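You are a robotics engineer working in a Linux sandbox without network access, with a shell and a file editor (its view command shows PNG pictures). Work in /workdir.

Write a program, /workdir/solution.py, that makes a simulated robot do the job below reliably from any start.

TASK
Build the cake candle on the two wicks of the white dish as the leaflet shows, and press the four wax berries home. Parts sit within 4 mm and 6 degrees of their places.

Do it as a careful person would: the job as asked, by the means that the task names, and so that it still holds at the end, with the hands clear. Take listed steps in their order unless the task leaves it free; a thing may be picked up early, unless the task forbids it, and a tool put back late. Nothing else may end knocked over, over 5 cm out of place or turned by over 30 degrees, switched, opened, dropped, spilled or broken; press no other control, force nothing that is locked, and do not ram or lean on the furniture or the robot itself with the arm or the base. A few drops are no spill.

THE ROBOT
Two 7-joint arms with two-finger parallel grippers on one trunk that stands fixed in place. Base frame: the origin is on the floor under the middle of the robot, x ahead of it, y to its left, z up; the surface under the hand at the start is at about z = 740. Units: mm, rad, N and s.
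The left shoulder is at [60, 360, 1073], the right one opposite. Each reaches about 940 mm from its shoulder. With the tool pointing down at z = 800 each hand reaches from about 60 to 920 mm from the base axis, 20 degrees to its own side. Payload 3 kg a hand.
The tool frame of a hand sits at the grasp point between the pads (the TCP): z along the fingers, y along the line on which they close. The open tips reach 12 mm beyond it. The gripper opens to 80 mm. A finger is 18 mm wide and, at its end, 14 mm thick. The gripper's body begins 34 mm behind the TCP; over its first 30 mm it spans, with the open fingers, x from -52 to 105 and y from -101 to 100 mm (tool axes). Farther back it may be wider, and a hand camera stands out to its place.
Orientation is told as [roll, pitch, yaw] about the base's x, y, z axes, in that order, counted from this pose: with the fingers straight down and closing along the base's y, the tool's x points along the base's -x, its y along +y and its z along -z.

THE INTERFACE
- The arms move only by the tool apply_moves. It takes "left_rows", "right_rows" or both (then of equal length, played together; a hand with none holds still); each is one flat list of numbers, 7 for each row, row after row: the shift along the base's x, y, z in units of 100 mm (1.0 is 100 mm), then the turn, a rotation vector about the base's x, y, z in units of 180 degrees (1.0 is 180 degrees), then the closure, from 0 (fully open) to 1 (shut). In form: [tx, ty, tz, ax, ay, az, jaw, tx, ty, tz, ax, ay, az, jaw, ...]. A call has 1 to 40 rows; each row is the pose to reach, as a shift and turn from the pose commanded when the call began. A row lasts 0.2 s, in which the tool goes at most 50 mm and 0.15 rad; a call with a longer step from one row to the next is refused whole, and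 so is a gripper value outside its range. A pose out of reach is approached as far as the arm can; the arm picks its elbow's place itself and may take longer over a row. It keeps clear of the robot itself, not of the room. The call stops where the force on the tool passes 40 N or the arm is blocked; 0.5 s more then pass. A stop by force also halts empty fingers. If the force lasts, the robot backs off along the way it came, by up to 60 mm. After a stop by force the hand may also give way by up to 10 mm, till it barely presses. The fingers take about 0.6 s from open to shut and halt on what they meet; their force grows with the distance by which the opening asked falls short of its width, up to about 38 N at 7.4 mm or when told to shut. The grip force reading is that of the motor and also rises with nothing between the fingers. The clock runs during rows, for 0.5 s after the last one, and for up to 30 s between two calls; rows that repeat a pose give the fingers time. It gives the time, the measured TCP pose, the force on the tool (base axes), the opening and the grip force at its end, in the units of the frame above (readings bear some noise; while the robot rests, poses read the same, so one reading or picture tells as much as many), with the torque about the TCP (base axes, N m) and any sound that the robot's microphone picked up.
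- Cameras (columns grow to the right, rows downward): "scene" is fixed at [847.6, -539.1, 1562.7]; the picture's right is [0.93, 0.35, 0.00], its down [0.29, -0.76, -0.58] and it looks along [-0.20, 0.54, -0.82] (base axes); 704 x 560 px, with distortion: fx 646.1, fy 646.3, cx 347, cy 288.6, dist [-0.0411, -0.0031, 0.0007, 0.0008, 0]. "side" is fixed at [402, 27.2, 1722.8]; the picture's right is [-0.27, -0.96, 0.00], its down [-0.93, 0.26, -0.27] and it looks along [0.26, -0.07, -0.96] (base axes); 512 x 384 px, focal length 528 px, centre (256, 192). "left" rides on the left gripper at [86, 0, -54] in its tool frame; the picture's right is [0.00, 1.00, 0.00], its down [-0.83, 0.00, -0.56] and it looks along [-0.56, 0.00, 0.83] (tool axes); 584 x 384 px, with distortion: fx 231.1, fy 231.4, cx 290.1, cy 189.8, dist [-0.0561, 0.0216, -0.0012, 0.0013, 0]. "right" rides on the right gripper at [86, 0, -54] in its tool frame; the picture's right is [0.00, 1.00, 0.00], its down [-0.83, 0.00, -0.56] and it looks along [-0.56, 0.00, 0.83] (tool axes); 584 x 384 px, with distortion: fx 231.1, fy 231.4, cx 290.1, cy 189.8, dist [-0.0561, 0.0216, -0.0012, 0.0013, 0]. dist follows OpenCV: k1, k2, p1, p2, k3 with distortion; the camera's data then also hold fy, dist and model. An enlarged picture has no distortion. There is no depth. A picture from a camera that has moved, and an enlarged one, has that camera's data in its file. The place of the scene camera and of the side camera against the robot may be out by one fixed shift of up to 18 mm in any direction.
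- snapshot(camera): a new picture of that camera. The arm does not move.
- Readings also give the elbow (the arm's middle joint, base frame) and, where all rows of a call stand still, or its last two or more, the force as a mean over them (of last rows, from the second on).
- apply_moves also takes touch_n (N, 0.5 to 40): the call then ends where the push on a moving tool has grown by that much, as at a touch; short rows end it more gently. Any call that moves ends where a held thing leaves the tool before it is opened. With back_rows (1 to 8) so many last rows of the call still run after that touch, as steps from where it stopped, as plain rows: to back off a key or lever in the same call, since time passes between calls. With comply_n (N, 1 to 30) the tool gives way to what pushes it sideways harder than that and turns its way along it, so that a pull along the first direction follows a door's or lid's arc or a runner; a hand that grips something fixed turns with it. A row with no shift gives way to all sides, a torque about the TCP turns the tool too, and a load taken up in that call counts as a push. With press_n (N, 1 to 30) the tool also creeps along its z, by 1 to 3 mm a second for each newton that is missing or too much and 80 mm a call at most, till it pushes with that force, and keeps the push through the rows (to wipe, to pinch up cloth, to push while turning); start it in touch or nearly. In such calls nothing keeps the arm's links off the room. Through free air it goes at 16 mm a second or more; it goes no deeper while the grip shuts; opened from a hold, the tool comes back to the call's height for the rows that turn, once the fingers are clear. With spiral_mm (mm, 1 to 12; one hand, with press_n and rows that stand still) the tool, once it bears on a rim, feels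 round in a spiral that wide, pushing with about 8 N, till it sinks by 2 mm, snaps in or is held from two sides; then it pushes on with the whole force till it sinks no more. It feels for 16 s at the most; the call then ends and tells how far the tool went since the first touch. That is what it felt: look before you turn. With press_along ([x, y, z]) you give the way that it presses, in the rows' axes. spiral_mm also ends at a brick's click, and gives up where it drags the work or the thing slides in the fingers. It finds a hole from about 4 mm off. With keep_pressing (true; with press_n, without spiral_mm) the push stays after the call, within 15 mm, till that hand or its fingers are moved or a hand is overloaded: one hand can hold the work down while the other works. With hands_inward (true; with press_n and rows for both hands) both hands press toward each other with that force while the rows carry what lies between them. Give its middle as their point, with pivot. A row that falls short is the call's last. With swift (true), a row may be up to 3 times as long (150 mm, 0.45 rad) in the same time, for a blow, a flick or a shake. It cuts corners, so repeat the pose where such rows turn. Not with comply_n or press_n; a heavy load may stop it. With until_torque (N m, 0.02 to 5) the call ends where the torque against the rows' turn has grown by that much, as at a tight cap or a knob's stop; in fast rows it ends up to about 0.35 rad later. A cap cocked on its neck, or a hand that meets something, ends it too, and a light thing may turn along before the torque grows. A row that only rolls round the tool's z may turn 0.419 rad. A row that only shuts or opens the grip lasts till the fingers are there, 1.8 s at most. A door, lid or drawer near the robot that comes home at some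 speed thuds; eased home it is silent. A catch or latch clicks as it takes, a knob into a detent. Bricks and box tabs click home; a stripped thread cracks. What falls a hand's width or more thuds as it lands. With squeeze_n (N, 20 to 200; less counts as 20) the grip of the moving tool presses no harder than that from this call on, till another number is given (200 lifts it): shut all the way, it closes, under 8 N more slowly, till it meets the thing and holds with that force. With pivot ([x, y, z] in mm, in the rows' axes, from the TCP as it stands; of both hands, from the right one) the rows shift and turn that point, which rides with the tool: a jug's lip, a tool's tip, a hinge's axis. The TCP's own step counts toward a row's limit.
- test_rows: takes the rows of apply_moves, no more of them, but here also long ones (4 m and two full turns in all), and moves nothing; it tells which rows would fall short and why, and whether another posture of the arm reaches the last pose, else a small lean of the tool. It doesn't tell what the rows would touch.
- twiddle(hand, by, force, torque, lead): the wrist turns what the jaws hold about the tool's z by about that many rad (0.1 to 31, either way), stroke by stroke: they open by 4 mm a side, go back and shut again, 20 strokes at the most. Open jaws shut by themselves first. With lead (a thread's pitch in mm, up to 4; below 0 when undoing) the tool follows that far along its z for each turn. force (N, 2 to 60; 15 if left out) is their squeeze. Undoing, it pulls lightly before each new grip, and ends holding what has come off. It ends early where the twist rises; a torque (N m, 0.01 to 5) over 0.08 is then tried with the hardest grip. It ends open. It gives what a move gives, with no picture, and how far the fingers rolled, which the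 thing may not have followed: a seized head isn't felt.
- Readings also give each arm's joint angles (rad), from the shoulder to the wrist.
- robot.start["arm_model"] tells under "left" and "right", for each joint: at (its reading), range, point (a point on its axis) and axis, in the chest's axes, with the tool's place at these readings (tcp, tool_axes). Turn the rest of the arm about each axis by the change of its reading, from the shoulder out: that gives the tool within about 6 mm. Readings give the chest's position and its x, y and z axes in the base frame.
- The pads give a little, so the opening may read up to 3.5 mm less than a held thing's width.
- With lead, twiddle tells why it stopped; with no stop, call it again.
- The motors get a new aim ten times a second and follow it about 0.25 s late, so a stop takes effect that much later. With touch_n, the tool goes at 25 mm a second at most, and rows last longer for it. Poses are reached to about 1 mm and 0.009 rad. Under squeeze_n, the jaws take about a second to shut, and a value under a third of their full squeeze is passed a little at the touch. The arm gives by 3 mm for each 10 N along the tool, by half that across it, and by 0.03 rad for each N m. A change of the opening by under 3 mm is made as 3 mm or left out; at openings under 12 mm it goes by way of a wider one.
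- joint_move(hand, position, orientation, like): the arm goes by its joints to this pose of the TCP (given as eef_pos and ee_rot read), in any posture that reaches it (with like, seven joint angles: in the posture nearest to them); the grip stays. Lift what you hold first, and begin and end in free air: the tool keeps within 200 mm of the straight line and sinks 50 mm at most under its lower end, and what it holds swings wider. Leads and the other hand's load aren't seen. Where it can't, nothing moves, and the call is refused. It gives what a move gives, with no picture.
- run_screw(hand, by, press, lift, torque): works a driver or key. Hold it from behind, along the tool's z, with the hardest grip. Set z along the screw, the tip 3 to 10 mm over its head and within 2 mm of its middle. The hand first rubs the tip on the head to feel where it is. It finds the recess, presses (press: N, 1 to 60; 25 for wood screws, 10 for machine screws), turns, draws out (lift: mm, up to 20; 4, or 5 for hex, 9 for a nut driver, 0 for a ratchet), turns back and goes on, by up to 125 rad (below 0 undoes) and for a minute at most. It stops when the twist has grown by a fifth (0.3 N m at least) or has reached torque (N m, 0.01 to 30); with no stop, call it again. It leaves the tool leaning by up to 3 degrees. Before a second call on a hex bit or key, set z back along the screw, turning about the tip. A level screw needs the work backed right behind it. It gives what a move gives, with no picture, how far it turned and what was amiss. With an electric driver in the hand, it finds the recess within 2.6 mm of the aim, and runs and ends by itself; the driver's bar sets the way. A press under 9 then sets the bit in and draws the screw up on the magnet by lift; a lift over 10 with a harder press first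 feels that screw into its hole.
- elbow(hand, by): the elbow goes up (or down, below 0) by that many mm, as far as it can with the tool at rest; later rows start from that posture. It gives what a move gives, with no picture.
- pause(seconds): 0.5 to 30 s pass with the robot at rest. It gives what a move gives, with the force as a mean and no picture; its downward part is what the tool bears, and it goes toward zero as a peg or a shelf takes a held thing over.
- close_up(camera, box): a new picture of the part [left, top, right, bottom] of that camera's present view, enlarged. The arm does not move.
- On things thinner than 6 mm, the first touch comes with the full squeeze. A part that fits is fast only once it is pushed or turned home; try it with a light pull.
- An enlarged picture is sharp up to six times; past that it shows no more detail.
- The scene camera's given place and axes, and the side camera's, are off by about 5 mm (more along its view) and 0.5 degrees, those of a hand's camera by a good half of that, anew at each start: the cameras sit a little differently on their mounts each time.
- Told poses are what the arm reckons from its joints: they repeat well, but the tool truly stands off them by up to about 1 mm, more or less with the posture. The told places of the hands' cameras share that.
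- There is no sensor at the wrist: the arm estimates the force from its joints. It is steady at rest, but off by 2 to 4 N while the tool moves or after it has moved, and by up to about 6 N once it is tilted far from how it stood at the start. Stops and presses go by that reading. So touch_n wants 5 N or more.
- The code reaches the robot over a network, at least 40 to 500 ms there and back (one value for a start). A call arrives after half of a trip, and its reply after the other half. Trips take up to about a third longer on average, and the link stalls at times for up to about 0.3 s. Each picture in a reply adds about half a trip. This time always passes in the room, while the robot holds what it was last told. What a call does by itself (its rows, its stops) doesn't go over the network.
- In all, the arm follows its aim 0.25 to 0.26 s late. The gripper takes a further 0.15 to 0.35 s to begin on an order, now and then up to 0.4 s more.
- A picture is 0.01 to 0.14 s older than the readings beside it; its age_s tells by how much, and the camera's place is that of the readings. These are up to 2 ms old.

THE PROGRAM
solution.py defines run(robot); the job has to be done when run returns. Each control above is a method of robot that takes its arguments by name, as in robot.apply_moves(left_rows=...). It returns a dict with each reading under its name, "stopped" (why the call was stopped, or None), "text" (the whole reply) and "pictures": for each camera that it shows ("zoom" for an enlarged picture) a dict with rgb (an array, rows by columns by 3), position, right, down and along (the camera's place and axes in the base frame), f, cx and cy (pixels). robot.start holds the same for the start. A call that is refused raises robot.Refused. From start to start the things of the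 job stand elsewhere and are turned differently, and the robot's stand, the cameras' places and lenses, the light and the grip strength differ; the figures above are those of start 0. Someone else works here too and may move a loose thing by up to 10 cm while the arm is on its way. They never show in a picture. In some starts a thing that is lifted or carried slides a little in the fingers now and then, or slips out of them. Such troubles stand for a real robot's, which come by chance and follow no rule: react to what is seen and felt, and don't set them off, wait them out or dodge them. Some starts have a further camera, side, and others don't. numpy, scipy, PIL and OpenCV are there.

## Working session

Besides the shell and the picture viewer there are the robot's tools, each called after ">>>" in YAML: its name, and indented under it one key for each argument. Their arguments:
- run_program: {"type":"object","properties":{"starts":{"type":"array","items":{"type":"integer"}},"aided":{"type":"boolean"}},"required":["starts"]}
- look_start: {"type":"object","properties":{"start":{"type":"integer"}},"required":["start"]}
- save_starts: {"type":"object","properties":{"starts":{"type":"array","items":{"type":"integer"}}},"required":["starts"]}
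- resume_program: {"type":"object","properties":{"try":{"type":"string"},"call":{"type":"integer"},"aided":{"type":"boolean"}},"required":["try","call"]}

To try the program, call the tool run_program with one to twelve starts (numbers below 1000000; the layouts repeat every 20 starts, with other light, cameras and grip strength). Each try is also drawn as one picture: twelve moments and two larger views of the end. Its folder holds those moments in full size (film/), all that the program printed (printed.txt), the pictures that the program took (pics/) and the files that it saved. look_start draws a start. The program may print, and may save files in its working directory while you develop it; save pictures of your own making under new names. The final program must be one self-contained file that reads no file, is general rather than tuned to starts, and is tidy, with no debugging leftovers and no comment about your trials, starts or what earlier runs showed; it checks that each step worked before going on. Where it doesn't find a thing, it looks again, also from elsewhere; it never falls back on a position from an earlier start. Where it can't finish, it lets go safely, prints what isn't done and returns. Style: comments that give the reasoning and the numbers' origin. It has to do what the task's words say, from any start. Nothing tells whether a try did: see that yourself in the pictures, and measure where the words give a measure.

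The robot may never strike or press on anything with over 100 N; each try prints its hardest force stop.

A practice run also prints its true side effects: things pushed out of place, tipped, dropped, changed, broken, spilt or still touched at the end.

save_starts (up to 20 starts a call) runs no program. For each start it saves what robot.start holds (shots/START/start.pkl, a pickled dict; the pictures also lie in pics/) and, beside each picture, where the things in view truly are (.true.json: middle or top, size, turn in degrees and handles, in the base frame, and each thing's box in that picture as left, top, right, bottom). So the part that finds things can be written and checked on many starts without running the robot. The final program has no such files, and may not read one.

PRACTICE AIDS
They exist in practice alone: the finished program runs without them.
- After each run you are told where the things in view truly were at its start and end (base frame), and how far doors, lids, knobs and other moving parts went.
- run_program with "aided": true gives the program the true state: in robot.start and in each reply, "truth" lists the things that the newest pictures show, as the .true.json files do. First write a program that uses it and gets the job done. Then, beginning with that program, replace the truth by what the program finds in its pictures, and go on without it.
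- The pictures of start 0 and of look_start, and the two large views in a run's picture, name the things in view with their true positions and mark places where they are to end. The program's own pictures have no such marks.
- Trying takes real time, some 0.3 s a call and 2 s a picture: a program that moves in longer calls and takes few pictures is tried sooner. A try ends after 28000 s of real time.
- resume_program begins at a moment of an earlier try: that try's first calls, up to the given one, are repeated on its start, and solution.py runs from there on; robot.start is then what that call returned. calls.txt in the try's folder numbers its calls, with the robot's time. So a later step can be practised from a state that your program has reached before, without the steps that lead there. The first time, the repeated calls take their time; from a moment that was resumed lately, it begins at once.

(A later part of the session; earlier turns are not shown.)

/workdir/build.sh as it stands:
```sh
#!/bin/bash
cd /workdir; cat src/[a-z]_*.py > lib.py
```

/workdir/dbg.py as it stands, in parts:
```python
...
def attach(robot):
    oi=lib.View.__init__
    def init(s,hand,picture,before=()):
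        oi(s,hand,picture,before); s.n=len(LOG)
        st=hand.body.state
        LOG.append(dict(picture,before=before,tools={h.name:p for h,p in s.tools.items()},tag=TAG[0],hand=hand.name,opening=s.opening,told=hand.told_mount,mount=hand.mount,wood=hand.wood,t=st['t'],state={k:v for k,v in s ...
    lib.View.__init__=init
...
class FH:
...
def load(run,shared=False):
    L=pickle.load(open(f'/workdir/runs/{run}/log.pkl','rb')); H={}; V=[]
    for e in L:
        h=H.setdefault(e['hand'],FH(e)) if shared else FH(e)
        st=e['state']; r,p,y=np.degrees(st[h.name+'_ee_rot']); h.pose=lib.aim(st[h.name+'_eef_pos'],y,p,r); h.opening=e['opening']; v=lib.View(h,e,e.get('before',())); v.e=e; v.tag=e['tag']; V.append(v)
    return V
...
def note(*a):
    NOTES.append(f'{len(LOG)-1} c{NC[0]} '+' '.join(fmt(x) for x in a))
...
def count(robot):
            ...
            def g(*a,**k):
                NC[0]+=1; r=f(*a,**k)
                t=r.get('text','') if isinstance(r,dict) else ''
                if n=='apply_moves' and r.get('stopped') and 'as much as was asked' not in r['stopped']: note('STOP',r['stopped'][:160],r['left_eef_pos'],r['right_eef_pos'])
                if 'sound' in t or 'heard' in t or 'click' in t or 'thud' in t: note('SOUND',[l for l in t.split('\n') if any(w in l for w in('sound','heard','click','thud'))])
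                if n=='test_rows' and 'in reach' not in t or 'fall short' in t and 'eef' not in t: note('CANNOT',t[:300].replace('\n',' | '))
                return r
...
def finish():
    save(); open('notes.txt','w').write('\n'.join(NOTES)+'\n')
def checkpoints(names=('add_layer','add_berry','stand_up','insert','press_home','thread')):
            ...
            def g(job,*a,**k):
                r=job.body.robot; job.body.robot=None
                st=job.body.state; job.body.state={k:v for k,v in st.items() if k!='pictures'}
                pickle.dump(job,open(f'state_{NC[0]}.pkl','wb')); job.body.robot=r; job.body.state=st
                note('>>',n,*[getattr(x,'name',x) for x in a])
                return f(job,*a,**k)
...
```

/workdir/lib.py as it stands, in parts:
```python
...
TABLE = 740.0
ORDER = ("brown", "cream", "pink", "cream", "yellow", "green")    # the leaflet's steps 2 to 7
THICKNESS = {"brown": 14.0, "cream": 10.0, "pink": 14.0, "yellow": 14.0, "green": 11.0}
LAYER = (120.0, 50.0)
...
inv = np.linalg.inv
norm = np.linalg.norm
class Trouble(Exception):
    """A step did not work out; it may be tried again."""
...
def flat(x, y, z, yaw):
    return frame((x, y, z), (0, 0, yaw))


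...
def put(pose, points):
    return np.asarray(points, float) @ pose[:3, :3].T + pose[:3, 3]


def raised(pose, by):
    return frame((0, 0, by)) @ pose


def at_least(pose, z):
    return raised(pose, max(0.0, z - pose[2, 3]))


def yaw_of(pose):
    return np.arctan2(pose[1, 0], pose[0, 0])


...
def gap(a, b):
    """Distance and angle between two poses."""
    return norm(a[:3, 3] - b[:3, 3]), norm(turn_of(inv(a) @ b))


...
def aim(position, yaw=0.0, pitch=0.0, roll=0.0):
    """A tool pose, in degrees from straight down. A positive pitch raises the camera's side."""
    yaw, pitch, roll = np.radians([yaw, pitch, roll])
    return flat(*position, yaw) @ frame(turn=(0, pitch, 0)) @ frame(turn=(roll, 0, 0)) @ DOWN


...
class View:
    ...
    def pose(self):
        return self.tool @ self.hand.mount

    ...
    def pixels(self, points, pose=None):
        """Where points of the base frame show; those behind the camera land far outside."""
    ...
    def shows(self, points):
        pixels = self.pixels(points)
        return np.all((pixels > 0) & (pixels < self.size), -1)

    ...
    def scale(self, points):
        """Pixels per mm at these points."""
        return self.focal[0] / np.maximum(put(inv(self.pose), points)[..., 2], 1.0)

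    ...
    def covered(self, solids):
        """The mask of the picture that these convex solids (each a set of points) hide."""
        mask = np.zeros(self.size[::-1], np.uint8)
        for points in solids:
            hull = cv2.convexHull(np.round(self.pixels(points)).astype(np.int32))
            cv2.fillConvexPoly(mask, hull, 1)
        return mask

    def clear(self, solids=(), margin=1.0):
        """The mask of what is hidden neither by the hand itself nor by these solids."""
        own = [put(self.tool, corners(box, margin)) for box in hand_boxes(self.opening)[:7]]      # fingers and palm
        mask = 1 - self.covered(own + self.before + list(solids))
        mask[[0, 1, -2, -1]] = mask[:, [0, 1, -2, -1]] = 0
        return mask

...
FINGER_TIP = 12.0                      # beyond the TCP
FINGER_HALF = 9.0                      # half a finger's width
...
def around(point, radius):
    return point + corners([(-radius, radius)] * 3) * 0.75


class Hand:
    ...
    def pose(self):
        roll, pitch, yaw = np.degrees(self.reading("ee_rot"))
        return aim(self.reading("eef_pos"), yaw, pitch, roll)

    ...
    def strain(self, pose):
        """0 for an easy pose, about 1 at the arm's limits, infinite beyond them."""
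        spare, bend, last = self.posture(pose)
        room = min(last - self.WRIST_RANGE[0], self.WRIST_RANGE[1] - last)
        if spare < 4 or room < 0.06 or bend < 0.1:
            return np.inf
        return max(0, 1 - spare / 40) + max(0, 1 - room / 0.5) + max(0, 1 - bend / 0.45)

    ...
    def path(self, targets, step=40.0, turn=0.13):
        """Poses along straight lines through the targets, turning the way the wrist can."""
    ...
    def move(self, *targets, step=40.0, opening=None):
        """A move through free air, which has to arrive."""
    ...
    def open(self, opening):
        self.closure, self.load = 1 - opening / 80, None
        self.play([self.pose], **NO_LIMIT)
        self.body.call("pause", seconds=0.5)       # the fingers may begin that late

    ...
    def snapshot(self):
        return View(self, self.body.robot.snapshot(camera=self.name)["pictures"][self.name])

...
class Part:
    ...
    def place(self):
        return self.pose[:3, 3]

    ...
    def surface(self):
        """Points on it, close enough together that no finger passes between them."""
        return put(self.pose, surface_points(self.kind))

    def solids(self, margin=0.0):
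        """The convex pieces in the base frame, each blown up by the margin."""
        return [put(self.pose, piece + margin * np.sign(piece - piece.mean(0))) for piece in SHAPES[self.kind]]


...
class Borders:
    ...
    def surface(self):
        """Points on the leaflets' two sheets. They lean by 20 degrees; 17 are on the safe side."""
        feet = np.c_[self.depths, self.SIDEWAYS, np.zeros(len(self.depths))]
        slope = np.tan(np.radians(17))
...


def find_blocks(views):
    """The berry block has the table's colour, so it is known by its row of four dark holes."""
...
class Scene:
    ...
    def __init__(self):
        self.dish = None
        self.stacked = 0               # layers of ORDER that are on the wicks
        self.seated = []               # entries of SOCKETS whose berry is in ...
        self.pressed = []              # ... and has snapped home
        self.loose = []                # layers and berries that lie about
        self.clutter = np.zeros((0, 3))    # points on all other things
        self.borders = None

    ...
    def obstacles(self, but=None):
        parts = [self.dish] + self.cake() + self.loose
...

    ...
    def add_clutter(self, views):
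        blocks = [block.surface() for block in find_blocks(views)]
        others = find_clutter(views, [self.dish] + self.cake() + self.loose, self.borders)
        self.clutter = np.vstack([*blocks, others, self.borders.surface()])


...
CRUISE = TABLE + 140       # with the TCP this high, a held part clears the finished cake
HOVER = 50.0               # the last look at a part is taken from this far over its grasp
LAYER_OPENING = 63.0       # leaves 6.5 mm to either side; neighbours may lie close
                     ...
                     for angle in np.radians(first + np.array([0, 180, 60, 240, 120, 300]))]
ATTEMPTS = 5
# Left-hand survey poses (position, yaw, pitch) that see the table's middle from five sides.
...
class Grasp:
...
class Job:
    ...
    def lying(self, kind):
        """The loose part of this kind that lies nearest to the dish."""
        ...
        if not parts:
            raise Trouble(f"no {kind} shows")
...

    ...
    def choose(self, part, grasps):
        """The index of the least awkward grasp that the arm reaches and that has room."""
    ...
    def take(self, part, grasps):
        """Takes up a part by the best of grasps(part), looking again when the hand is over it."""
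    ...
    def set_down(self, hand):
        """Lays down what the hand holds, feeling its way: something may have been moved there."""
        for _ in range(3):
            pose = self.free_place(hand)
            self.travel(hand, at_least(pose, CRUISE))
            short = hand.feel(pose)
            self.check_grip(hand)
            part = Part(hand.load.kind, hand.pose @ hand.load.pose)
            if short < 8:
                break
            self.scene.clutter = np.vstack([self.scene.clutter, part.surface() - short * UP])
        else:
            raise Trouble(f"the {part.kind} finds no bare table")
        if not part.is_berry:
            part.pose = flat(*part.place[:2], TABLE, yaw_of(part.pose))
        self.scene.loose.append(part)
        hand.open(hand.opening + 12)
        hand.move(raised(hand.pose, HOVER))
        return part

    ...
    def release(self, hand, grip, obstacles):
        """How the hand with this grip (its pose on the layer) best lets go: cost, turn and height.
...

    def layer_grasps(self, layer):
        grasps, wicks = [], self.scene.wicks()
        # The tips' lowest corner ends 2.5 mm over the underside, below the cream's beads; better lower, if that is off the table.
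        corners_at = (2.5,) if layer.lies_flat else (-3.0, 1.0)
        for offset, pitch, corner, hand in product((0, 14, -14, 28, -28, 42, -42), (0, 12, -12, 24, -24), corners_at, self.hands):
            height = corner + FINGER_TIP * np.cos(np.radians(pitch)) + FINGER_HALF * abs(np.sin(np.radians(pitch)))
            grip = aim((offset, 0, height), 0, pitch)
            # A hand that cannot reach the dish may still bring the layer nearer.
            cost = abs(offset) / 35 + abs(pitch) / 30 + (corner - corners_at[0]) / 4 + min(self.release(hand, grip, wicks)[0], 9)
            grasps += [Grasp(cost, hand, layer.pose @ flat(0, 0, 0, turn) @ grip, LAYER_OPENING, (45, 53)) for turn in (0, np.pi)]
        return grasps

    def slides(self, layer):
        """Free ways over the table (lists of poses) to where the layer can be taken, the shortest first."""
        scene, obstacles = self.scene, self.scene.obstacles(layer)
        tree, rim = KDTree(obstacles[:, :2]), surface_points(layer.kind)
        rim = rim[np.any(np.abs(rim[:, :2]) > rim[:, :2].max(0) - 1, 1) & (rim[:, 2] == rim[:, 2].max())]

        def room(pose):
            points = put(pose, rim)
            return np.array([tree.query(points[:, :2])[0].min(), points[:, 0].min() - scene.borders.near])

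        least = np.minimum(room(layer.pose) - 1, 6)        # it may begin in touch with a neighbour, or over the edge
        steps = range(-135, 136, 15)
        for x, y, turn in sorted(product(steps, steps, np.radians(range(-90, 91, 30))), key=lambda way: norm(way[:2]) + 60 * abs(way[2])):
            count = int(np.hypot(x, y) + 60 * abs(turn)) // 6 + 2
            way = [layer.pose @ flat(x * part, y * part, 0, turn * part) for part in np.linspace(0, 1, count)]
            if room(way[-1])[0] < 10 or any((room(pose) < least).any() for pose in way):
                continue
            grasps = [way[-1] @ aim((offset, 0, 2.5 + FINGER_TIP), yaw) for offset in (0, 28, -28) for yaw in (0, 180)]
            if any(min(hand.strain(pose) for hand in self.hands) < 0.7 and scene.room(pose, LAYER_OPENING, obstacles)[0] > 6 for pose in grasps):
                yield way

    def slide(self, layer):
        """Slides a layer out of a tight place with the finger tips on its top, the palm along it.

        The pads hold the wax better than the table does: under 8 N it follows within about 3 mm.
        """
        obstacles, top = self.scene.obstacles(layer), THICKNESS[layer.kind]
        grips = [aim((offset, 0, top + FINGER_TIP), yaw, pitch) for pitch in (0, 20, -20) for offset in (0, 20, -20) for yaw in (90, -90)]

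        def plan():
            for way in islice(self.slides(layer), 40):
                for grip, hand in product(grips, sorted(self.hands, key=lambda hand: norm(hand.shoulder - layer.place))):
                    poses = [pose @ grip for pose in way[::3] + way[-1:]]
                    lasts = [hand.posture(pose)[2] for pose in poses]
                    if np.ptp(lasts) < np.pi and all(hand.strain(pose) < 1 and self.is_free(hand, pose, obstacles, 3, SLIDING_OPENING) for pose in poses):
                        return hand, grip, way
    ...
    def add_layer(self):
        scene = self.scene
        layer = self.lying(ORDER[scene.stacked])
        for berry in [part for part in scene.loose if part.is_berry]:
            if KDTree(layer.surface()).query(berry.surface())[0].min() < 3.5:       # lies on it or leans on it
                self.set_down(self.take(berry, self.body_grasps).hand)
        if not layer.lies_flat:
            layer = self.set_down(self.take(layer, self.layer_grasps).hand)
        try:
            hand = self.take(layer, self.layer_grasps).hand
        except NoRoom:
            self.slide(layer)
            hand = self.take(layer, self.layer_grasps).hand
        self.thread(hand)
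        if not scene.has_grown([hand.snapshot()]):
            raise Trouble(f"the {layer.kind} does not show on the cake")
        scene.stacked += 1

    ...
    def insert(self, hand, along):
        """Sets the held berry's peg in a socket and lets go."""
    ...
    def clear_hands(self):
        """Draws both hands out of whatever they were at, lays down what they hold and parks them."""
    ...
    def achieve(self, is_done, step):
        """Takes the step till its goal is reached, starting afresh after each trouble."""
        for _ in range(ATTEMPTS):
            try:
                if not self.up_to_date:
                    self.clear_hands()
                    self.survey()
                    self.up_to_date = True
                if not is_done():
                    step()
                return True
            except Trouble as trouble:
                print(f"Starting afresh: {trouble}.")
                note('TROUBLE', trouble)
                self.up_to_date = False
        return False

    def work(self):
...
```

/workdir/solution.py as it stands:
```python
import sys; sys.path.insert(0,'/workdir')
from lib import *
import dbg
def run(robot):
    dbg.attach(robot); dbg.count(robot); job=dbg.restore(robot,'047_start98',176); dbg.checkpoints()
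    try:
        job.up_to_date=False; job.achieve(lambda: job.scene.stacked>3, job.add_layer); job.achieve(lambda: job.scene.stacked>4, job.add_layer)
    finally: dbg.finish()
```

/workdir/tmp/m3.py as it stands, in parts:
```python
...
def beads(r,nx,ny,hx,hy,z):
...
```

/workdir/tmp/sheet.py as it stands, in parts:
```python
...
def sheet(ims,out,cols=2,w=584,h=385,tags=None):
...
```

>>> resume_program:
  try: "047_start98"
  call: 176

```text
start 98: the program ran to its end; ended at 431 s after 91 calls; force stops 0; side effects: none; picture: runs/048_start98/film.png
truly, at the start (base frame, mm): wicked cake dish middle [589.0, 57.0, 787.0], turned -92.0 degrees; brown wax sponge middle [693.0, 204.0, 747.0], turned 80.0 degrees; wax cream layer middle [466.0, -96.0, 745.0], turned -7.0 degrees; pink wax sponge middle [461.0, -207.0, 747.0], turned -104.0 degrees; wax cream layer middle [498.0, 203.0, 745.0], turned -5.0 degrees; yellow wax sponge middle [423.0, 82.0, 747.0], turned 106.0 degrees; green wax icing middle [694.0, -161.0, 746.0], turned -57.0 degrees; wax strawberry middle [394.0, -80.0, 750.0], turned -176.0 degrees; wax blackberry middle [583.0, -78.0, 749.0], turned 159.0 degrees; wax blackberry middle [492.0, 115.0, 749.0], turned 106.0 degrees; wax strawberry middle [768.0, -22.0, 750.0], turned 20.0 degrees; red tape gun middle [554.0, 375.0, 769.0], turned 0.0 degrees; unwicked tin middle [570.0, -358.0, 753.0], turned -90.0 degrees; unwicked tin middle [662.0, -358.0, 753.0], turned -90.0 degrees; wick bar middle [767.0, -338.0, 745.0], turned 0.0 degrees; unwicked tin middle [570.0, -450.0, 753.0], turned -90.0 degrees
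truly, at the end (base frame, mm): wicked cake dish middle [589.0, 57.0, 787.0], turned -92.0 degrees; brown wax sponge middle [589.0, 58.0, 756.0], turned 88.0 degrees; wax cream layer middle [589.0, 56.0, 792.0], turned -92.0 degrees; pink wax sponge middle [589.0, 58.0, 780.0], turned -92.0 degrees; wax cream layer middle [589.0, 57.0, 768.0], turned 88.0 degrees; yellow wax sponge middle [589.0, 57.0, 804.0], turned 88.0 degrees; green wax icing middle [694.0, -161.0, 746.0], turned -57.0 degrees; wax strawberry middle [599.0, -152.0, 750.0], turned -46.0 degrees; wax blackberry middle [583.0, -78.0, 749.0], turned 159.0 degrees; wax blackberry middle [492.0, 115.0, 749.0], turned 106.0 degrees; wax strawberry middle [768.0, -22.0, 750.0], turned 20.0 degrees; berry block middle [690.0, 35.0, 748.0], turned -90.0 degrees; red tape gun middle [554.0, 375.0, 769.0], turned 0.0 degrees; cake candle leaflet middle [922.0, 20.0, 873.0], turned -89.0 degrees; brown carton right wall middle [520.0, 555.0, 744.0], turned to 2.0 degrees (shut 90.0, open 0.0); brown carton right bottom flap middle [440.0, 555.0, 744.0], turned to -0.0 degrees (shut 90.0, open 0.0)
truly, parts that move: brown carton right wall turns from 90 (shut) to 0 (open) degrees: 2 at the start, 2 to 2 on the way, 2 at the end; brown carton right bottom flap turns from 90 (shut) to 0 (open) degrees: -0 at the start, -0 to -0 on the way, -0 at the end; brown carton right top flap turns from 90 (shut) to 0 (open) degrees: -0 at the start, -0 to -0 on the way, -0 at the end; brown carton back wall turns from 90 (shut) to 0 (open) degrees: 178 at the start, 178 to 178 on the way, 178 at the end
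```

```bash
cd /workdir; cat > tmp/drop.py <<'EOF'
import sys; sys.path.insert(0,'/workdir')
from lib import *
import dbg, lib
def run(robot):
    dbg.attach(robot); dbg.count(robot); dbg.checkpoints(('add_layer',)); job=Job(robot)
    rng=np.random.default_rng(int(robot.start['pictures']['left']['rgb'].sum())); done=set(); orig=Job.thread
    def thread(job,hand):
        sc=job.scene
        if sc.stacked in done: return orig(job,hand)
        done.add(sc.stacked); layer=hand.load
        cost,turn,_=job.release(hand,inv(layer.pose),sc.obstacles(sc.dish))
        if np.isinf(cost): return orig(job,hand)
        seat=sc.seat(sc.stacked); target=at_least(seat@flat(0,0,0,turn)@inv(layer.pose),CRUISE)
        hand.move(at_least(hand.pose,CRUISE)); P=hand.path([target],8); n=max(1,int(len(P)*rng.uniform(.25,.95)))
        hand.move(*P[:n][::-4][::-1]); dbg.note('DROP',layer.kind,(hand.pose@layer.pose)[:3,3]); hand.open(70)
        raise Trouble('test drop')
    Job.thread=thread
    osv=Job.survey
    def survey(job):
        osv(job); st=robot.snapshot(camera='scene'); 
        for t in st.get('truth',[]):
            if 'wax' in str(t.get('name')) and 'berry' not in t['name'] and done: dbg.note('   true',{k:v for k,v in t.items() if k!='box'})
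    try:
        sc=job.scene
        all(job.achieve(lambda: sc.stacked>level, job.add_layer) for level in range(6)); job.clear_hands(); print('stacked',sc.stacked)
    finally: dbg.finish()
EOF
./build.sh; cp tmp/drop.py solution.py
```

```text
(no output)
```

>>> run_program:
  starts: [98,81,83,87]

```text
start 98: the program ran to its end; ended at 443 s after 231 calls; force stops 0; side effects: none; picture: runs/049_start98/film.png
truly, at the start (base frame, mm): wicked cake dish middle [589.0, 57.0, 787.0], turned -92.0 degrees; brown wax sponge middle [693.0, 204.0, 747.0], turned 80.0 degrees; wax cream layer middle [466.0, -96.0, 745.0], turned -7.0 degrees; pink wax sponge middle [461.0, -207.0, 747.0], turned -104.0 degrees; wax cream layer middle [498.0, 203.0, 745.0], turned -5.0 degrees; yellow wax sponge middle [423.0, 82.0, 747.0], turned 106.0 degrees; green wax icing middle [694.0, -161.0, 746.0], turned -57.0 degrees; wax strawberry middle [394.0, -80.0, 750.0], turned -176.0 degrees; wax blackberry middle [583.0, -78.0, 749.0], turned 159.0 degrees; wax blackberry middle [492.0, 115.0, 749.0], turned 106.0 degrees; wax strawberry middle [768.0, -22.0, 750.0], turned 20.0 degrees; red tape gun middle [554.0, 375.0, 769.0], turned 0.0 degrees; unwicked tin middle [570.0, -358.0, 753.0], turned -90.0 degrees; unwicked tin middle [662.0, -358.0, 753.0], turned -90.0 degrees; wick bar middle [767.0, -338.0, 745.0], turned 0.0 degrees; unwicked tin middle [570.0, -450.0, 753.0], turned -90.0 degrees
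truly, at the end (base frame, mm): wicked cake dish middle [589.0, 57.0, 787.0], turned -92.0 degrees; brown wax sponge middle [588.0, 57.0, 756.0], turned 87.0 degrees; wax cream layer middle [466.0, -96.0, 745.0], turned -7.0 degrees; pink wax sponge middle [461.0, -207.0, 747.0], turned -104.0 degrees; wax cream layer middle [523.0, 103.0, 749.0], turned 86.0 degrees; yellow wax sponge middle [423.0, 82.0, 747.0], turned 106.0 degrees; green wax icing middle [694.0, -161.0, 746.0], turned -57.0 degrees; wax strawberry middle [394.0, -80.0, 750.0], turned -176.0 degrees; wax blackberry middle [583.0, -78.0, 749.0], turned 159.0 degrees; wax blackberry middle [453.0, 101.0, 749.0], turned 17.0 degrees; wax strawberry middle [768.0, -22.0, 750.0], turned 20.0 degrees; red tape gun middle [554.0, 375.0, 769.0], turned 0.0 degrees; unwicked tin middle [570.0, -450.0, 753.0], turned -90.0 degrees; unwicked tin middle [570.0, -358.0, 753.0], turned -90.0 degrees; brown carton right wall middle [520.0, 555.0, 744.0], turned to 2.0 degrees (shut 90.0, open 0.0); brown carton right bottom flap middle [440.0, 555.0, 744.0], turned to -0.0 degrees (shut 90.0, open 0.0)
truly, parts that move: brown carton right wall turns from 90 (shut) to 0 (open) degrees: 2 at the start, 2 to 2 on the way, 2 at the end; brown carton right bottom flap turns from 90 (shut) to 0 (open) degrees: -0 at the start, -0 to -0 on the way, -0 at the end; brown carton right top flap turns from 90 (shut) to 0 (open) degrees: -0 at the start, -0 to -0 on the way, -0 at the end; brown carton back wall turns from 90 (shut) to 0 (open) degrees: 178 at the start, 178 to 178 on the way, 178 at the end
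Starting afresh: test drop.
Starting afresh: test drop.
Starting afresh: there is no room to take the cream.
Starting afresh: there is no room to take the cream.
Starting afresh: there is no room to take the cream.
Starting afresh: there is no room to take the cream.
stacked 1

start 81: the program ran to its end; ended at 602 s after 338 calls; force stops 0; side effects: none; picture: runs/049_start81/film.png
truly, at the start (base frame, mm): wicked cake dish middle [691.0, -63.0, 787.0], turned -86.0 degrees; brown wax sponge middle [783.0, 109.0, 747.0], turned -153.0 degrees; wax cream layer middle [558.0, -184.0, 745.0], turned 162.0 degrees; pink wax sponge middle [504.0, -310.0, 747.0], turned -127.0 degrees; wax cream layer middle [533.0, -52.0, 745.0], turned 136.0 degrees; yellow wax sponge middle [543.0, 92.0, 747.0], turned 36.0 degrees; green wax icing middle [817.0, -283.0, 746.0], turned -61.0 degrees; wax strawberry middle [676.0, -185.0, 750.0], turned 92.0 degrees; wax blackberry middle [860.0, -16.0, 749.0], turned 172.0 degrees; wax blackberry middle [617.0, -117.0, 749.0], turned 67.0 degrees; wax strawberry middle [695.0, -276.0, 750.0], turned -172.0 degrees; red tape gun middle [654.0, 275.0, 769.0], turned 0.0 degrees; unwicked tin middle [670.0, -458.0, 753.0], turned -90.0 degrees
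truly, at the end (base frame, mm): wicked cake dish middle [693.0, -63.0, 787.0], turned -86.0 degrees; brown wax sponge middle [693.0, -64.0, 756.0], turned -86.0 degrees; wax cream layer middle [558.0, -184.0, 745.0], turned 162.0 degrees; pink wax sponge middle [610.0, -163.0, 755.0], turned -97.0 degrees; wax cream layer middle [694.0, -63.0, 768.0], turned 94.0 degrees; yellow wax sponge middle [543.0, 92.0, 747.0], turned 36.0 degrees; green wax icing middle [817.0, -283.0, 746.0], turned -61.0 degrees; wax strawberry middle [698.0, -201.0, 750.0], turned -18.0 degrees; wax blackberry middle [860.0, -16.0, 749.0], turned 172.0 degrees; wax blackberry middle [675.0, -157.0, 749.0], turned -69.0 degrees; wax strawberry middle [695.0, -276.0, 750.0], turned -172.0 degrees; brown carton back bottom flap middle [536.0, 485.0, 750.0], turned to 0.0 degrees (shut 90.0, open 0.0); brown carton right bottom flap middle [540.0, 455.0, 744.0], turned to -0.0 degrees (shut 90.0, open 0.0); brown carton back wall middle [620.0, 485.0, 750.0], turned to 178.0 degrees (shut 90.0, open 0.0); brown carton right wall middle [620.0, 455.0, 744.0], turned to 2.0 degrees (shut 90.0, open 0.0); unwicked tin middle [670.0, -458.0, 753.0], turned -90.0 degrees
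truly, parts that move: brown carton back bottom flap turns from 90 (shut) to 0 (open) degrees: 0 at the start, 0 to 0 on the way, 0 at the end; brown carton right bottom flap turns from 90 (shut) to 0 (open) degrees: -0 at the start, -0 to -0 on the way, -0 at the end; brown carton back wall turns from 90 (shut) to 0 (open) degrees: 178 at the start, 178 to 178 on the way, 178 at the end; brown carton right wall turns from 90 (shut) to 0 (open) degrees: 2 at the start, 2 to 2 on the way, 2 at the end; brown carton right top flap turns from 90 (shut) to 0 (open) degrees: -0 at the start, -0 to -0 on the way, -0 at the end
Starting afresh: test drop.
Starting afresh: test drop.
Starting afresh: test drop.
Starting afresh: there is no room to take the pink.
Starting afresh: there is no room to take the pink.
Starting afresh: there is no room to take the pink.
Starting afresh: there is no room to take the pink.
stacked 2

start 83: the program ran to its end; ended at 303 s after 150 calls; force stops 0; side effects: none; picture: runs/049_start83/film.png
truly, at the start (base frame, mm): wicked cake dish middle [604.0, 75.0, 787.0], turned -92.0 degrees; brown wax sponge middle [690.0, 267.0, 747.0], turned -77.0 degrees; wax cream layer middle [465.0, -36.0, 745.0], turned -3.0 degrees; pink wax sponge middle [445.0, -122.0, 747.0], turned -1.0 degrees; wax cream layer middle [476.0, 171.0, 745.0], turned 132.0 degrees; yellow wax sponge middle [430.0, 303.0, 747.0], turned 1.0 degrees; green wax icing middle [652.0, -76.0, 746.0], turned 172.0 degrees; wax strawberry middle [472.0, 233.0, 750.0], turned 77.0 degrees; wax blackberry middle [506.0, 28.0, 749.0], turned 179.0 degrees; wax blackberry middle [403.0, 39.0, 749.0], turned 131.0 degrees; wax strawberry middle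 [773.0, 75.0, 750.0], turned -12.0 degrees; red tape gun middle [553.0, 426.0, 769.0], turned 0.0 degrees; unwicked tin middle [570.0, -308.0, 753.0], turned -90.0 degrees; unwicked tin middle [662.0, -308.0, 753.0], turned -90.0 degrees; wick bar middle [767.0, -288.0, 745.0], turned 0.0 degrees; unwicked tin middle [570.0, -400.0, 753.0], turned -90.0 degrees
truly, at the end (base frame, mm): wicked cake dish middle [604.0, 75.0, 787.0], turned -92.0 degrees; brown wax sponge middle [664.0, 86.0, 761.0], turned -94.0 degrees; wax cream layer middle [465.0, -36.0, 745.0], turned -3.0 degrees; pink wax sponge middle [445.0, -122.0, 747.0], turned -1.0 degrees; wax cream layer middle [476.0, 171.0, 745.0], turned 132.0 degrees; yellow wax sponge middle [430.0, 303.0, 747.0], turned 1.0 degrees; green wax icing middle [652.0, -76.0, 746.0], turned 172.0 degrees; wax strawberry middle [472.0, 233.0, 750.0], turned 77.0 degrees; wax blackberry middle [506.0, 28.0, 749.0], turned 179.0 degrees; wax blackberry middle [403.0, 39.0, 749.0], turned 131.0 degrees; wax strawberry middle [773.0, 75.0, 750.0], turned -12.0 degrees; red tape gun middle [553.0, 426.0, 769.0], turned 0.0 degrees; unwicked tin middle [570.0, -400.0, 753.0], turned -90.0 degrees; unwicked tin middle [570.0, -308.0, 753.0], turned -90.0 degrees; unwicked tin middle [662.0, -400.0, 753.0], turned -90.0 degrees; unwicked tin middle [662.0, -308.0, 753.0], turned -90.0 degrees
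truly, parts that move: brown carton right bottom flap turns from 90 (shut) to 0 (open) degrees: -0 at the start, -0 to -0 on the way, -0 at the end; brown carton right wall turns from 90 (shut) to 0 (open) degrees: 2 at the start, 2 to 2 on the way, 2 at the end
Starting afresh: test drop.
Starting afresh: there is no room to take the brown.
Starting afresh: there is no room to take the brown.
Starting afresh: there is no room to take the brown.
Starting afresh: there is no room to take the brown.
stacked 0

start 87: the program ran to its end; ended at 360 s after 146 calls; force stops 0; side effects: none; picture: runs/049_start87/film.png
truly, at the start (base frame, mm): wicked cake dish middle [649.0, 135.0, 787.0], turned -85.0 degrees; brown wax sponge middle [748.0, 340.0, 747.0], turned 138.0 degrees; wax cream layer middle [509.0, 87.0, 745.0], turned 4.0 degrees; pink wax sponge middle [487.0, -20.0, 747.0], turned 157.0 degrees; wax cream layer middle [474.0, 309.0, 745.0], turned 60.0 degrees; yellow wax sponge middle [589.0, 316.0, 747.0], turned -78.0 degrees; green wax icing middle [763.0, -22.0, 746.0], turned 147.0 degrees; wax strawberry middle [796.0, 66.0, 750.0], turned -141.0 degrees; wax blackberry middle [465.0, 185.0, 749.0], turned 172.0 degrees; wax blackberry middle [644.0, -54.0, 749.0], turned -107.0 degrees; wax strawberry middle [765.0, 253.0, 750.0], turned -19.0 degrees; red tape gun middle [604.0, 475.0, 769.0], turned 0.0 degrees; unwicked tin middle [620.0, -258.0, 753.0], turned -90.0 degrees; brown carton right bottom flap middle [490.0, 655.0, 744.0], turned to -0.0 degrees (shut 90.0, open 0.0); brown carton right wall middle [570.0, 655.0, 744.0], turned to 2.0 degrees (shut 90.0, open 0.0)
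truly, at the end (base frame, mm): wicked cake dish middle [649.0, 135.0, 787.0], turned -85.0 degrees; brown wax sponge middle [685.0, 159.0, 756.0], turned 95.0 degrees; wax cream layer middle [509.0, 87.0, 745.0], turned 4.0 degrees; pink wax sponge middle [487.0, -20.0, 747.0], turned 157.0 degrees; wax cream layer middle [474.0, 309.0, 745.0], turned 60.0 degrees; yellow wax sponge middle [589.0, 316.0, 747.0], turned -78.0 degrees; green wax icing middle [763.0, -22.0, 746.0], turned 147.0 degrees; wax strawberry middle [796.0, 66.0, 750.0], turned -141.0 degrees; wax blackberry middle [465.0, 185.0, 749.0], turned 172.0 degrees; wax blackberry middle [644.0, -54.0, 749.0], turned -107.0 degrees; wax strawberry middle [765.0, 253.0, 750.0], turned -19.0 degrees; red tape gun middle [604.0, 475.0, 769.0], turned 0.0 degrees; unwicked tin middle [620.0, -350.0, 753.0], turned -90.0 degrees; unwicked tin middle [620.0, -258.0, 753.0], turned -90.0 degrees; brown carton right bottom flap middle [490.0, 655.0, 744.0], turned to -0.0 degrees (shut 90.0, open 0.0); unwicked tin middle [712.0, -350.0, 753.0], turned -90.0 degrees
truly, parts that move: brown carton right bottom flap turns from 90 (shut) to 0 (open) degrees: -0 at the start, -0 to -0 on the way, -0 at the end; brown carton right wall turns from 90 (shut) to 0 (open) degrees: 2 at the start, 2 to 2 on the way, 2 at the end; brown carton back bottom flap turns from 90 (shut) to 0 (open) degrees: 0 at the start, 0 to 0 on the way, 0 at the end; brown carton back wall turns from 90 (shut) to 0 (open) degrees: 178 at the start, 178 to 178 on the way, 178 at the end; brown carton right top flap turns from 90 (shut) to 0 (open) degrees: -0 at the start, -0 to -0 on the way, -0 at the end
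Starting afresh: test drop.
Starting afresh: there is no room to take the brown.
Starting afresh: there is no room to take the brown.
Starting afresh: there is no room to take the brown.
Starting afresh: there is no room to take the brown.
stacked 0
```

```bash
cd /workdir; for s in 98 81 83 87; do echo == $s; grep -E 'DROP|layer .*False|TROUBLE' runs/049_start$s/notes.txt | cut -c1-150 | awk '!seen[$3 $4]++ || /DROP/' | head -8; done; cat > tmp/zoom.py <<'EOF'
import sys,glob,pickle; sys.path.insert(0,'/workdir'); sys.path.insert(0,'/workdir/tmp')
from lib import *; import dbg; from sheet import sheet
# zoom.py run:lastview:x,y ...  -> the 4 best survey views round that place
ims=[];tags=[]
for a in sys.argv[1:]:
    run,last,xy=a.split(':'); V=dbg.load(run); last=int(last)%len(V); V=V[last-9:last+1]; p=np.r_[eval(xy),755.]
    V=sorted([v for v in V if v.shows(p)],key=lambda v:-(1-v.covered([])*0+0).size*0-(v.covered([around(p,70)])*v.clear()).sum())[:4]
    for v in V:
        k=3.0/v.scale(p); im=cv2.resize(v.rgb,None,fx=k,fy=k,interpolation=cv2.INTER_CUBIC); c=(v.pixels(p)*k).astype(int); im=np.pad(im,((330,330),(330,330),(0,0)))
        ims.append(im[c[1]:c[1]+660,c[0]:c[0]+660]); tags.append(run)
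sheet(ims,'/workdir/tmp/s.png',4,380,380,tags)
EOF
python tmp/zoom.py 049_start98:-1:523,103 049_start81:-1:610,-163 049_start83:-1:664,86 049_start87:-1:685,159
```

```text
== 98
12 c39 DROP brown [664.6 164.5 866.1]
12 c41 TROUBLE test drop
22 c68 layer brown 1 [663.7 164.9 749.9] [0.18 0.98 -0.10] [-0.12 0.12 0.99] 0.95 False
27 c124 DROP cream [575.8 76.6 864.6]
37 c155 layer cream 1 [523.0 101.6 746.4] [0.08 1.00 -0.00] [-0.18 0.02 0.98] 0.97 False
37 c155 TROUBLE there is no room to take the cream
== 81
12 c40 DROP brown [734.9 -6.07 865.1]
12 c42 TROUBLE test drop
22 c70 layer brown 3 [735.2 -6.56 753.8] [-0.71 0.70 -0.06] [-0.08 -0.00 1.00] 0.88 False
27 c136 DROP cream [619.3 -58.4 865.7]
46 c231 DROP pink [608.8 -172.8 864.5]
56 c262 layer pink 1 [609.0 -164.5 748.4] [0.11 0.99 -0.12] [0.05 0.12 0.99] 1.00 False
56 c262 TROUBLE there is no room to take the pink
== 83
12 c44 DROP brown [616.7 104.1 864.0]
12 c46 TROUBLE test drop
22 c73 layer brown 3 [666.2 86.7 755.4] [0.07 1.00 0.02] [-0.28 0.00 0.96] 0.78 False
22 c73 TROUBLE there is no room to take the brown
== 87
12 c41 DROP brown [658.9 155.0 865.3]
12 c43 TROUBLE test drop
22 c70 layer brown 3 [685.4 158.0 750.2] [0.10 -1.00 0.02] [-0.13 0.01 0.99] 0.85 False
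22 c70 TROUBLE there is no room to take the brown/workdir/tmp/zoom.py:7: RuntimeWarning: overflow encountered in scalar subtract
  V=sorted([v for v in V if v.shows(p)],key=lambda v:-(1-v.covered([])*0+0).size*0-(v.covered([around(p,70)])*v.clear()).sum())[:4]
```

View /workdir/tmp/s.png

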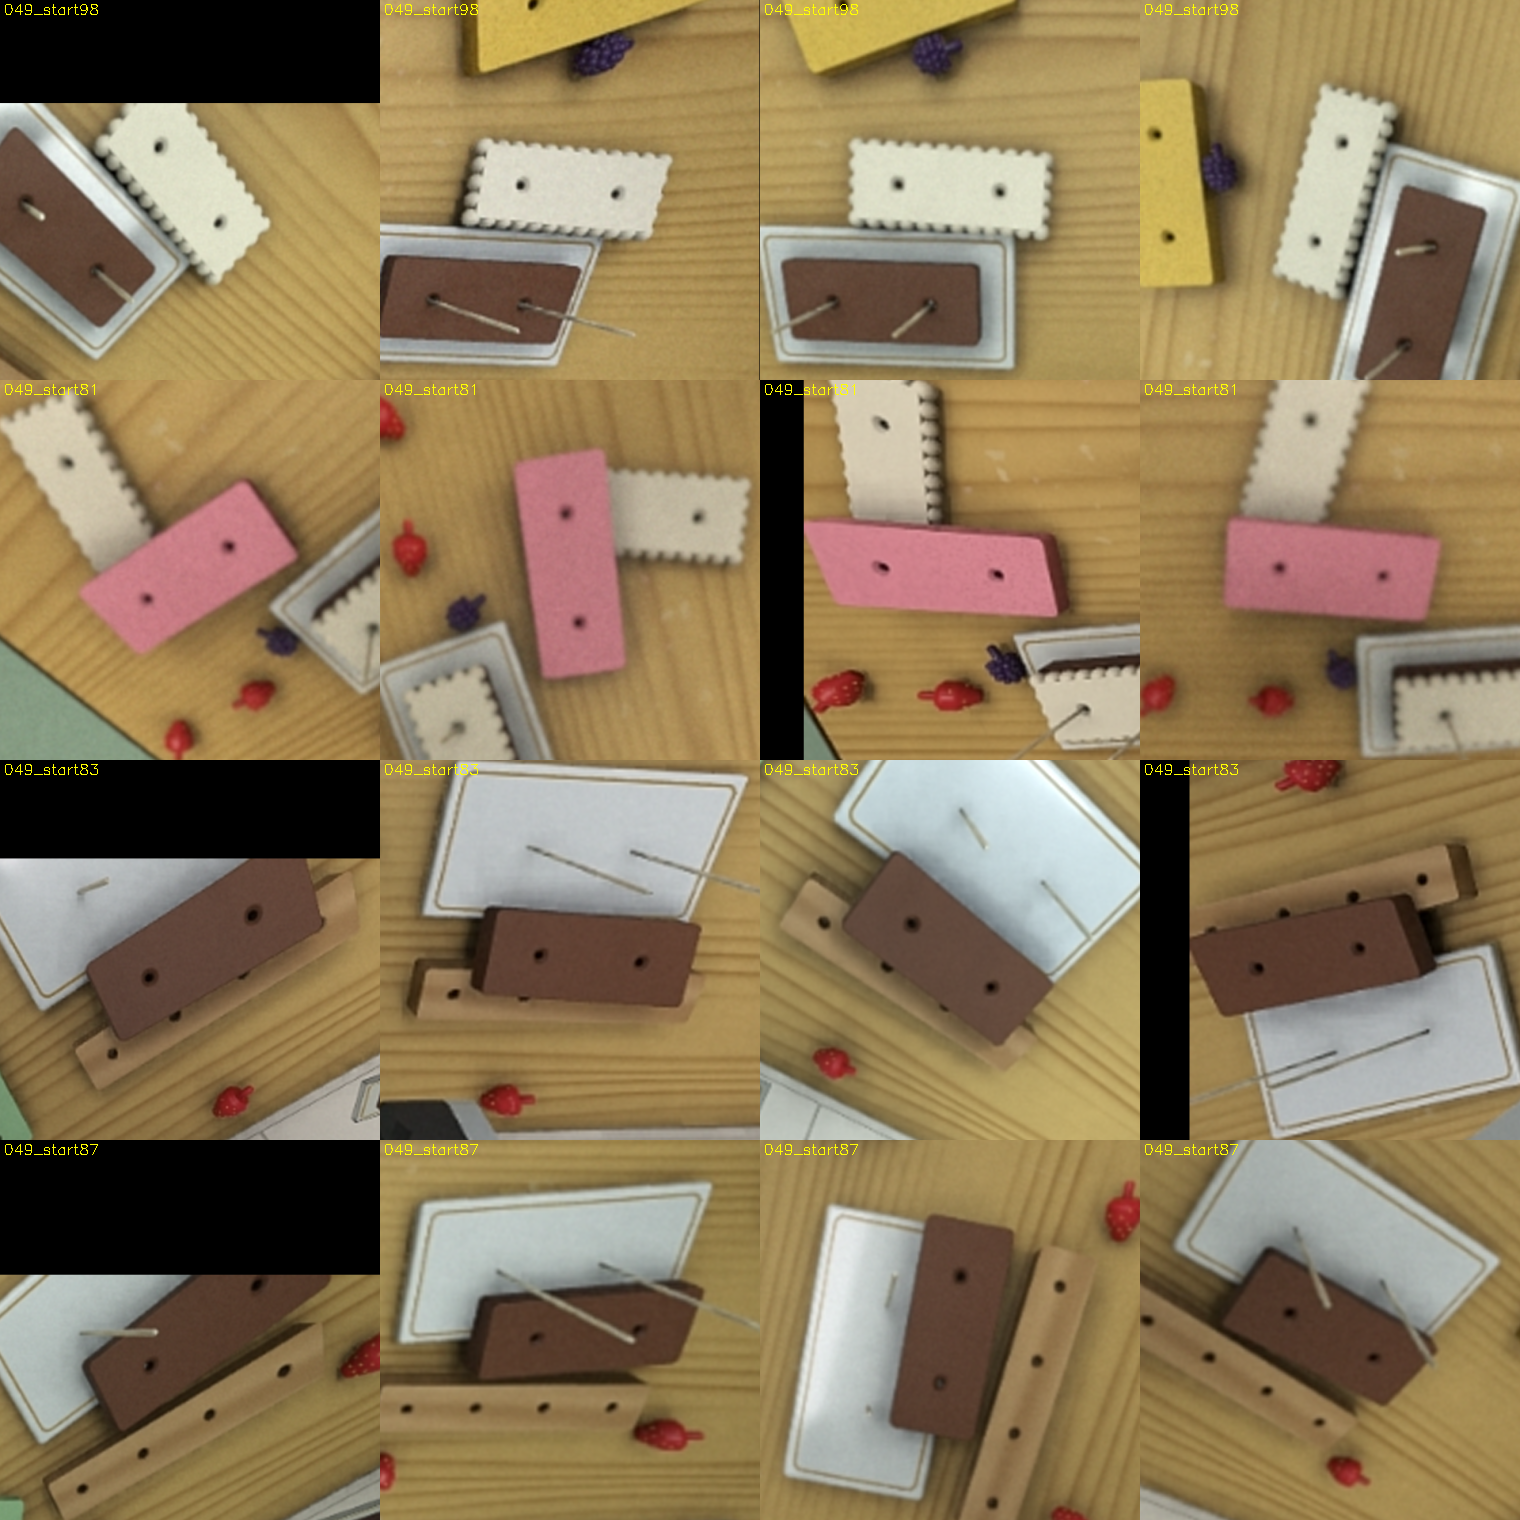

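```bash
cd /workdir; grep -h TROUBLE runs/03[1-9]*/notes.txt runs/04[0-7]*/notes.txt | cut -d' ' -f4- | sed -E 's/[0-9.]+/N/g; s/(left|right)/H/g' | cut -c1-110 | sort | uniq -c | sort -rn; grep -H 'left the tool' runs/03[1-9]*/notes.txt runs/04[0-7]*/notes.txt | grep STOP | sed -E 's/runs\///; s/\/notes.txt//; s/stopped in//; s/: the held.*one//' | cut -c1-130
```

```text
     15 the H hand fell short by N mm and N rad (stopped in row N (H hand): the held thing H the tool; the commanded p
     14 there is no room to take the brown
      6 the brown is not where it was
      5 there is no room to take the yellow
      5 no blackberry shows
      4 the dish is not where it was
      4 the blackberry is not where it was
      4 no strawberry shows
      3 the fingers shut to N mm on the blackberry
      3 the H hand fell short by N mm and N rad (stopped in row N (H hand): the force on the tool passed its limit at 
      2 there is no room to take the blackberry
      2 the cream is not where it was
      2 no cream shows
      1 the yellow is not where it was
      1 the strawberry slipped out of the H hand
      1 the strawberry is not where it was
      1 the fingers met something on their way round the strawberry
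      1 the cream slipped out of the H hand
      1 the cream does not go over the wicks
      1 the cake is not where it was
      1 the blackberry does not stand upH
      1 the H hand has no free way
      1 the H hand fell short by N mm and N rad (stopped in row N (H hand): the arm was blocked; the commanded pose is
047_start105:14 c55 STOP  row 3 (right hand) [480.5 419.9 1049.7] [635.1 198.6 871.3]
047_start113:18 c96 STOP  row 3 (left hand) [558.9 -211.6 879.9] [480.1 -419.4 1050.6]
047_start98:23 c147 STOP  row 9 (left hand) [546.6 3.80 880.3] [480.2 -420.1 1049.9]
```

```bash
cd /workdir; python - <<'EOF'
import sys; sys.path.insert(0,'tmp'); from sub import sub
s=open('src/g_job.py').read()
a=s.index('    def layer_grasps(self'); b=s.index('    def slide(self')
s=s[:a]+'''    def layer_grasps(self, layer):
        """Grasps across the width. The tips end 2.5 mm over the underside, which is below the cream's beads.

        On a layer that rests on something they end as low as there is room, 5 mm under its top at least.
        """
        grasps, wicks, is_flat = [], self.scene.wicks(), layer.lies_flat
        tips = [2.5] if is_flat else np.arange(-3, THICKNESS[layer.kind] - 5, 2.7)
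        for offset, pitch, tip, hand in product((0, 14, -14, 28, -28, 42, -42), (0, 12, -12, 24, -24), tips, self.hands):
            height = tip + FINGER_TIP * np.cos(np.radians(pitch)) + FINGER_HALF * abs(np.sin(np.radians(pitch)))
            grip = aim((offset, 0, height), 0, pitch)
            # A hand that cannot reach the dish may still bring the layer nearer.
            cost = abs(offset) / 35 + abs(pitch) / 30 + (min(self.release(hand, grip, wicks)[0], 9) if is_flat else max(tip, 0) / 2)
            grasps += [Grasp(cost, hand, layer.pose @ flat(0, 0, 0, turn) @ grip, LAYER_OPENING, (45, 53)) for turn in (0, np.pi)]
        return grasps

    def slides(self, layer):
        """Free level ways (lists of poses) to where the layer can be taken, the shortest first."""
        scene, obstacles = self.scene, self.scene.obstacles(layer)
        near, level = obstacles[norm(obstacles - layer.place, axis=1) < 280], flat(*layer.place, yaw_of(layer.pose))

        def room(pose):
            """How far the layer is from what reaches above its underside, and from the table's edge."""
            local = put(inv(pose), near)
            beside = np.abs(local[(local[:, 2] > 2) & (local[:, 2] < 40), :2]) - np.array(LAYER) / 2
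            return np.array([beside.max(1).min(initial=99), Part(layer.kind, pose).solids()[0][:, 0].min() - scene.borders.near])

        least = np.minimum(room(layer.pose) - 1, 6)        # it may begin in touch with a neighbour, or over the edge
        steps = range(-135, 136, 15)
        for x, y, turn in sorted(product(steps, steps, np.radians(range(-90, 91, 30))), key=lambda way: norm(way[:2]) + 60 * abs(way[2])):
            count = int(np.hypot(x, y) + 60 * abs(turn)) // 6 + 2
            way = [level @ flat(x * part, y * part, 0, turn * part) @ inv(level) @ layer.pose for part in np.linspace(0, 1, count)]
            if room(way[-1])[0] < 10 or any((room(pose) < least).any() for pose in way):
                continue
            grasps = [way[-1] @ aim((offset, 0, 2.5 + FINGER_TIP), yaw) for offset in (0, 28, -28) for yaw in (0, 180)]
            if any(min(hand.strain(pose) for hand in self.hands) < 0.7 and scene.room(pose, LAYER_OPENING, obstacles)[0] > 6 for pose in grasps):
                yield way

'''+s[b:]
open('src/g_job.py','w').write(s)
sub('g_job.py','for pitch in (0, 20, -20) for offset in (0, 20, -20) for yaw in (90, -90)]','for pitch in (0, 20, -20, 40, -40) for offset in (0, 20, -20) for yaw in (90, -90)]')
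sub('g_job.py','''        if not part.is_berry:
            part.pose = flat(*part.place[:2], TABLE, yaw_of(part.pose))
''','')
s=open('src/g_job.py').read()
a=s.index('        for berry in [part for part in scene.loose if part.is_berry]:'); b=s.index('        self.thread(hand)\n')
s=s[:a]+'''        for berry in [part for part in scene.loose if part.is_berry and put(inv(layer.pose), part.place)[2] > 2]:
            if KDTree(layer.surface()).query(berry.surface())[0].min() < 3.5:       # lies on it or leans on it
                with suppress(NoRoom):
                    self.set_down(self.take(berry, self.body_grasps).hand)
        # One that rests on something is only got flat for now: both may shift any way as they part.
        self.up_to_date = layer.lies_flat
        try:
            hand = self.take(layer, self.layer_grasps).hand
        except NoRoom:
            self.slide(layer)
            return
        if not self.up_to_date:
            self.set_down(hand)
            return
'''+s[b:]
open('src/g_job.py','w').write(s)
sub('g_job.py','''                if not is_done():
                    step()
                return True
            except Trouble as trouble:
                print(f"Starting afresh: {trouble}.")
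                note('TROUBLE', trouble)
                self.up_to_date = False
''','''                if not is_done():
                    step()
            except Trouble as trouble:
                print(f"Starting afresh: {trouble}.")
                note('TROUBLE', trouble)
                self.up_to_date = False
            if is_done():
                return True
''')
sub('g_job.py','ATTEMPTS = 5','ATTEMPTS = 8')
sub('f_scene.py','''        blocks = [block.surface() for block in find_blocks(views)]
''','''        self.blocks = find_blocks(views) or self.blocks         # a dropped layer may cover its holes
        blocks = [block.surface() for block in self.blocks]
''')
sub('f_scene.py','''        self.clutter = np.zeros''','''        self.blocks = []
        self.clutter = np.zeros''')
EOF
./build.sh; cat >> dbg.py <<'EOF'
_r=restore
def restore(robot,run,call):
    job=_r(robot,run,call)
    if not hasattr(job.scene,'blocks'): job.scene.blocks=[]
    return job
EOF
cat > tmp/t_plan.py <<'EOF'
import sys,glob,pickle,time; sys.path.insert(0,'/workdir')
from lib import *; import dbg, lib
np.set_printoptions(precision=2,suppress=True,linewidth=200)
class Done(Exception): pass
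for a in sys.argv[1:]:
    run,call=a.split(':'); job=pickle.load(open(f'runs/{run}/state_{call}.pkl','rb')); sc=job.scene
    job.park=lambda h:None
    for h in job.hands: h.can=lambda *a:True
    L=job.lying(ORDER[sc.stacked]); t=time.time()
    try:
        G=job.layer_grasps(L); g=G[job.choose(L,G)]; l=inv(L.pose)@g.pose; print(a,'grasp',g.cost,g.hand.name,l[:3,3],l[:3,2],sc.room(g.pose,g.opening,sc.obstacles(L)),time.time()-t)
    except NoRoom: print(a,'no room',time.time()-t)
    def travel(h,p,o): print('   slide',h.name,(inv(L.pose)@raised(p,-HOVER))[:3,2:].T.ravel(),time.time()-t); raise Done
    job.travel=travel; t=time.time()
    print('   ways',[(w[-1][:2,3]-w[0][:2,3],round(np.degrees(gap(w[0],w[-1])[1]))) for w in islice(job.slides(L),3)])
    try: job.slide(L)
    except Done: pass
    except Trouble as e: print('   ',e,time.time()-t)
EOF
python tmp/t_plan.py 049_start98:155 049_start81:262 049_start83:73 049_start87:70 047_start109:$(grep -B3 slid runs/047_start109/notes.txt | grep '>>' | head -1 | cut -d' ' -f2 | tr -d c)
```

```text
049_start98:155 no room 1.063220500946045
   ways [(array([-14.95,   1.19]), 0), (array([-13.77,  16.14]), 0), (array([ 2.37, 29.91]), 0)]
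   slide left [-0.  0. -1.  0.  0. 22.] 0.19020819664001465
049_start81:262 grasp 3.750000000000001 right [14.    0.   19.72] [ 0.41 -0.   -0.91] (np.float64(4.774552960717074), np.float64(10.456454443612301)) 2.0280323028564453
   ways [(array([ 13.19, -16.61]), 30), (array([  8.05, -61.32]), 0), (array([-11.48,  31.52]), 30)]
   slide right [ 0. -0. -1.  0. -0. 26.] 0.3388504981994629
049_start83:73 grasp 5.5 right [42.   -0.   21.41] [-0.21  0.   -0.98] (np.float64(2.569312704049734), np.float64(11.036257577739548)) 1.5822432041168213
   ways [(array([46.9 , 26.93]), 0), (array([47.9, 41.9]), 0), (array([61.87, 25.93]), 0)]
   slide left [ -0.   0.  -1. -20.   0.  26.] 0.680586576461792
049_start87:70 grasp 5.5 left [-28.    -0.    22.42] [ 0.41 -0.   -0.91] (np.float64(3.596483765236826), np.float64(11.489075959679326)) 1.4611241817474365
   ways [(array([-10.1 , 104.51]), 0), (array([-11.54, 119.44]), 0), (array([ 6.28, 91.03]), 30)]
   slide left [-0.   -0.34 -0.94  0.   -0.   26.  ] 0.6770162582397461
047_start109:172 no room 0.6933183670043945
   ways [(array([ -0.34, -30.  ]), 0), (array([-15.34, -29.83]), 0), (array([ 14.65, -30.17]), 0)]
   slide left [ 0.  0. -1. -0.  0. 26.] 0.8592183589935303
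```

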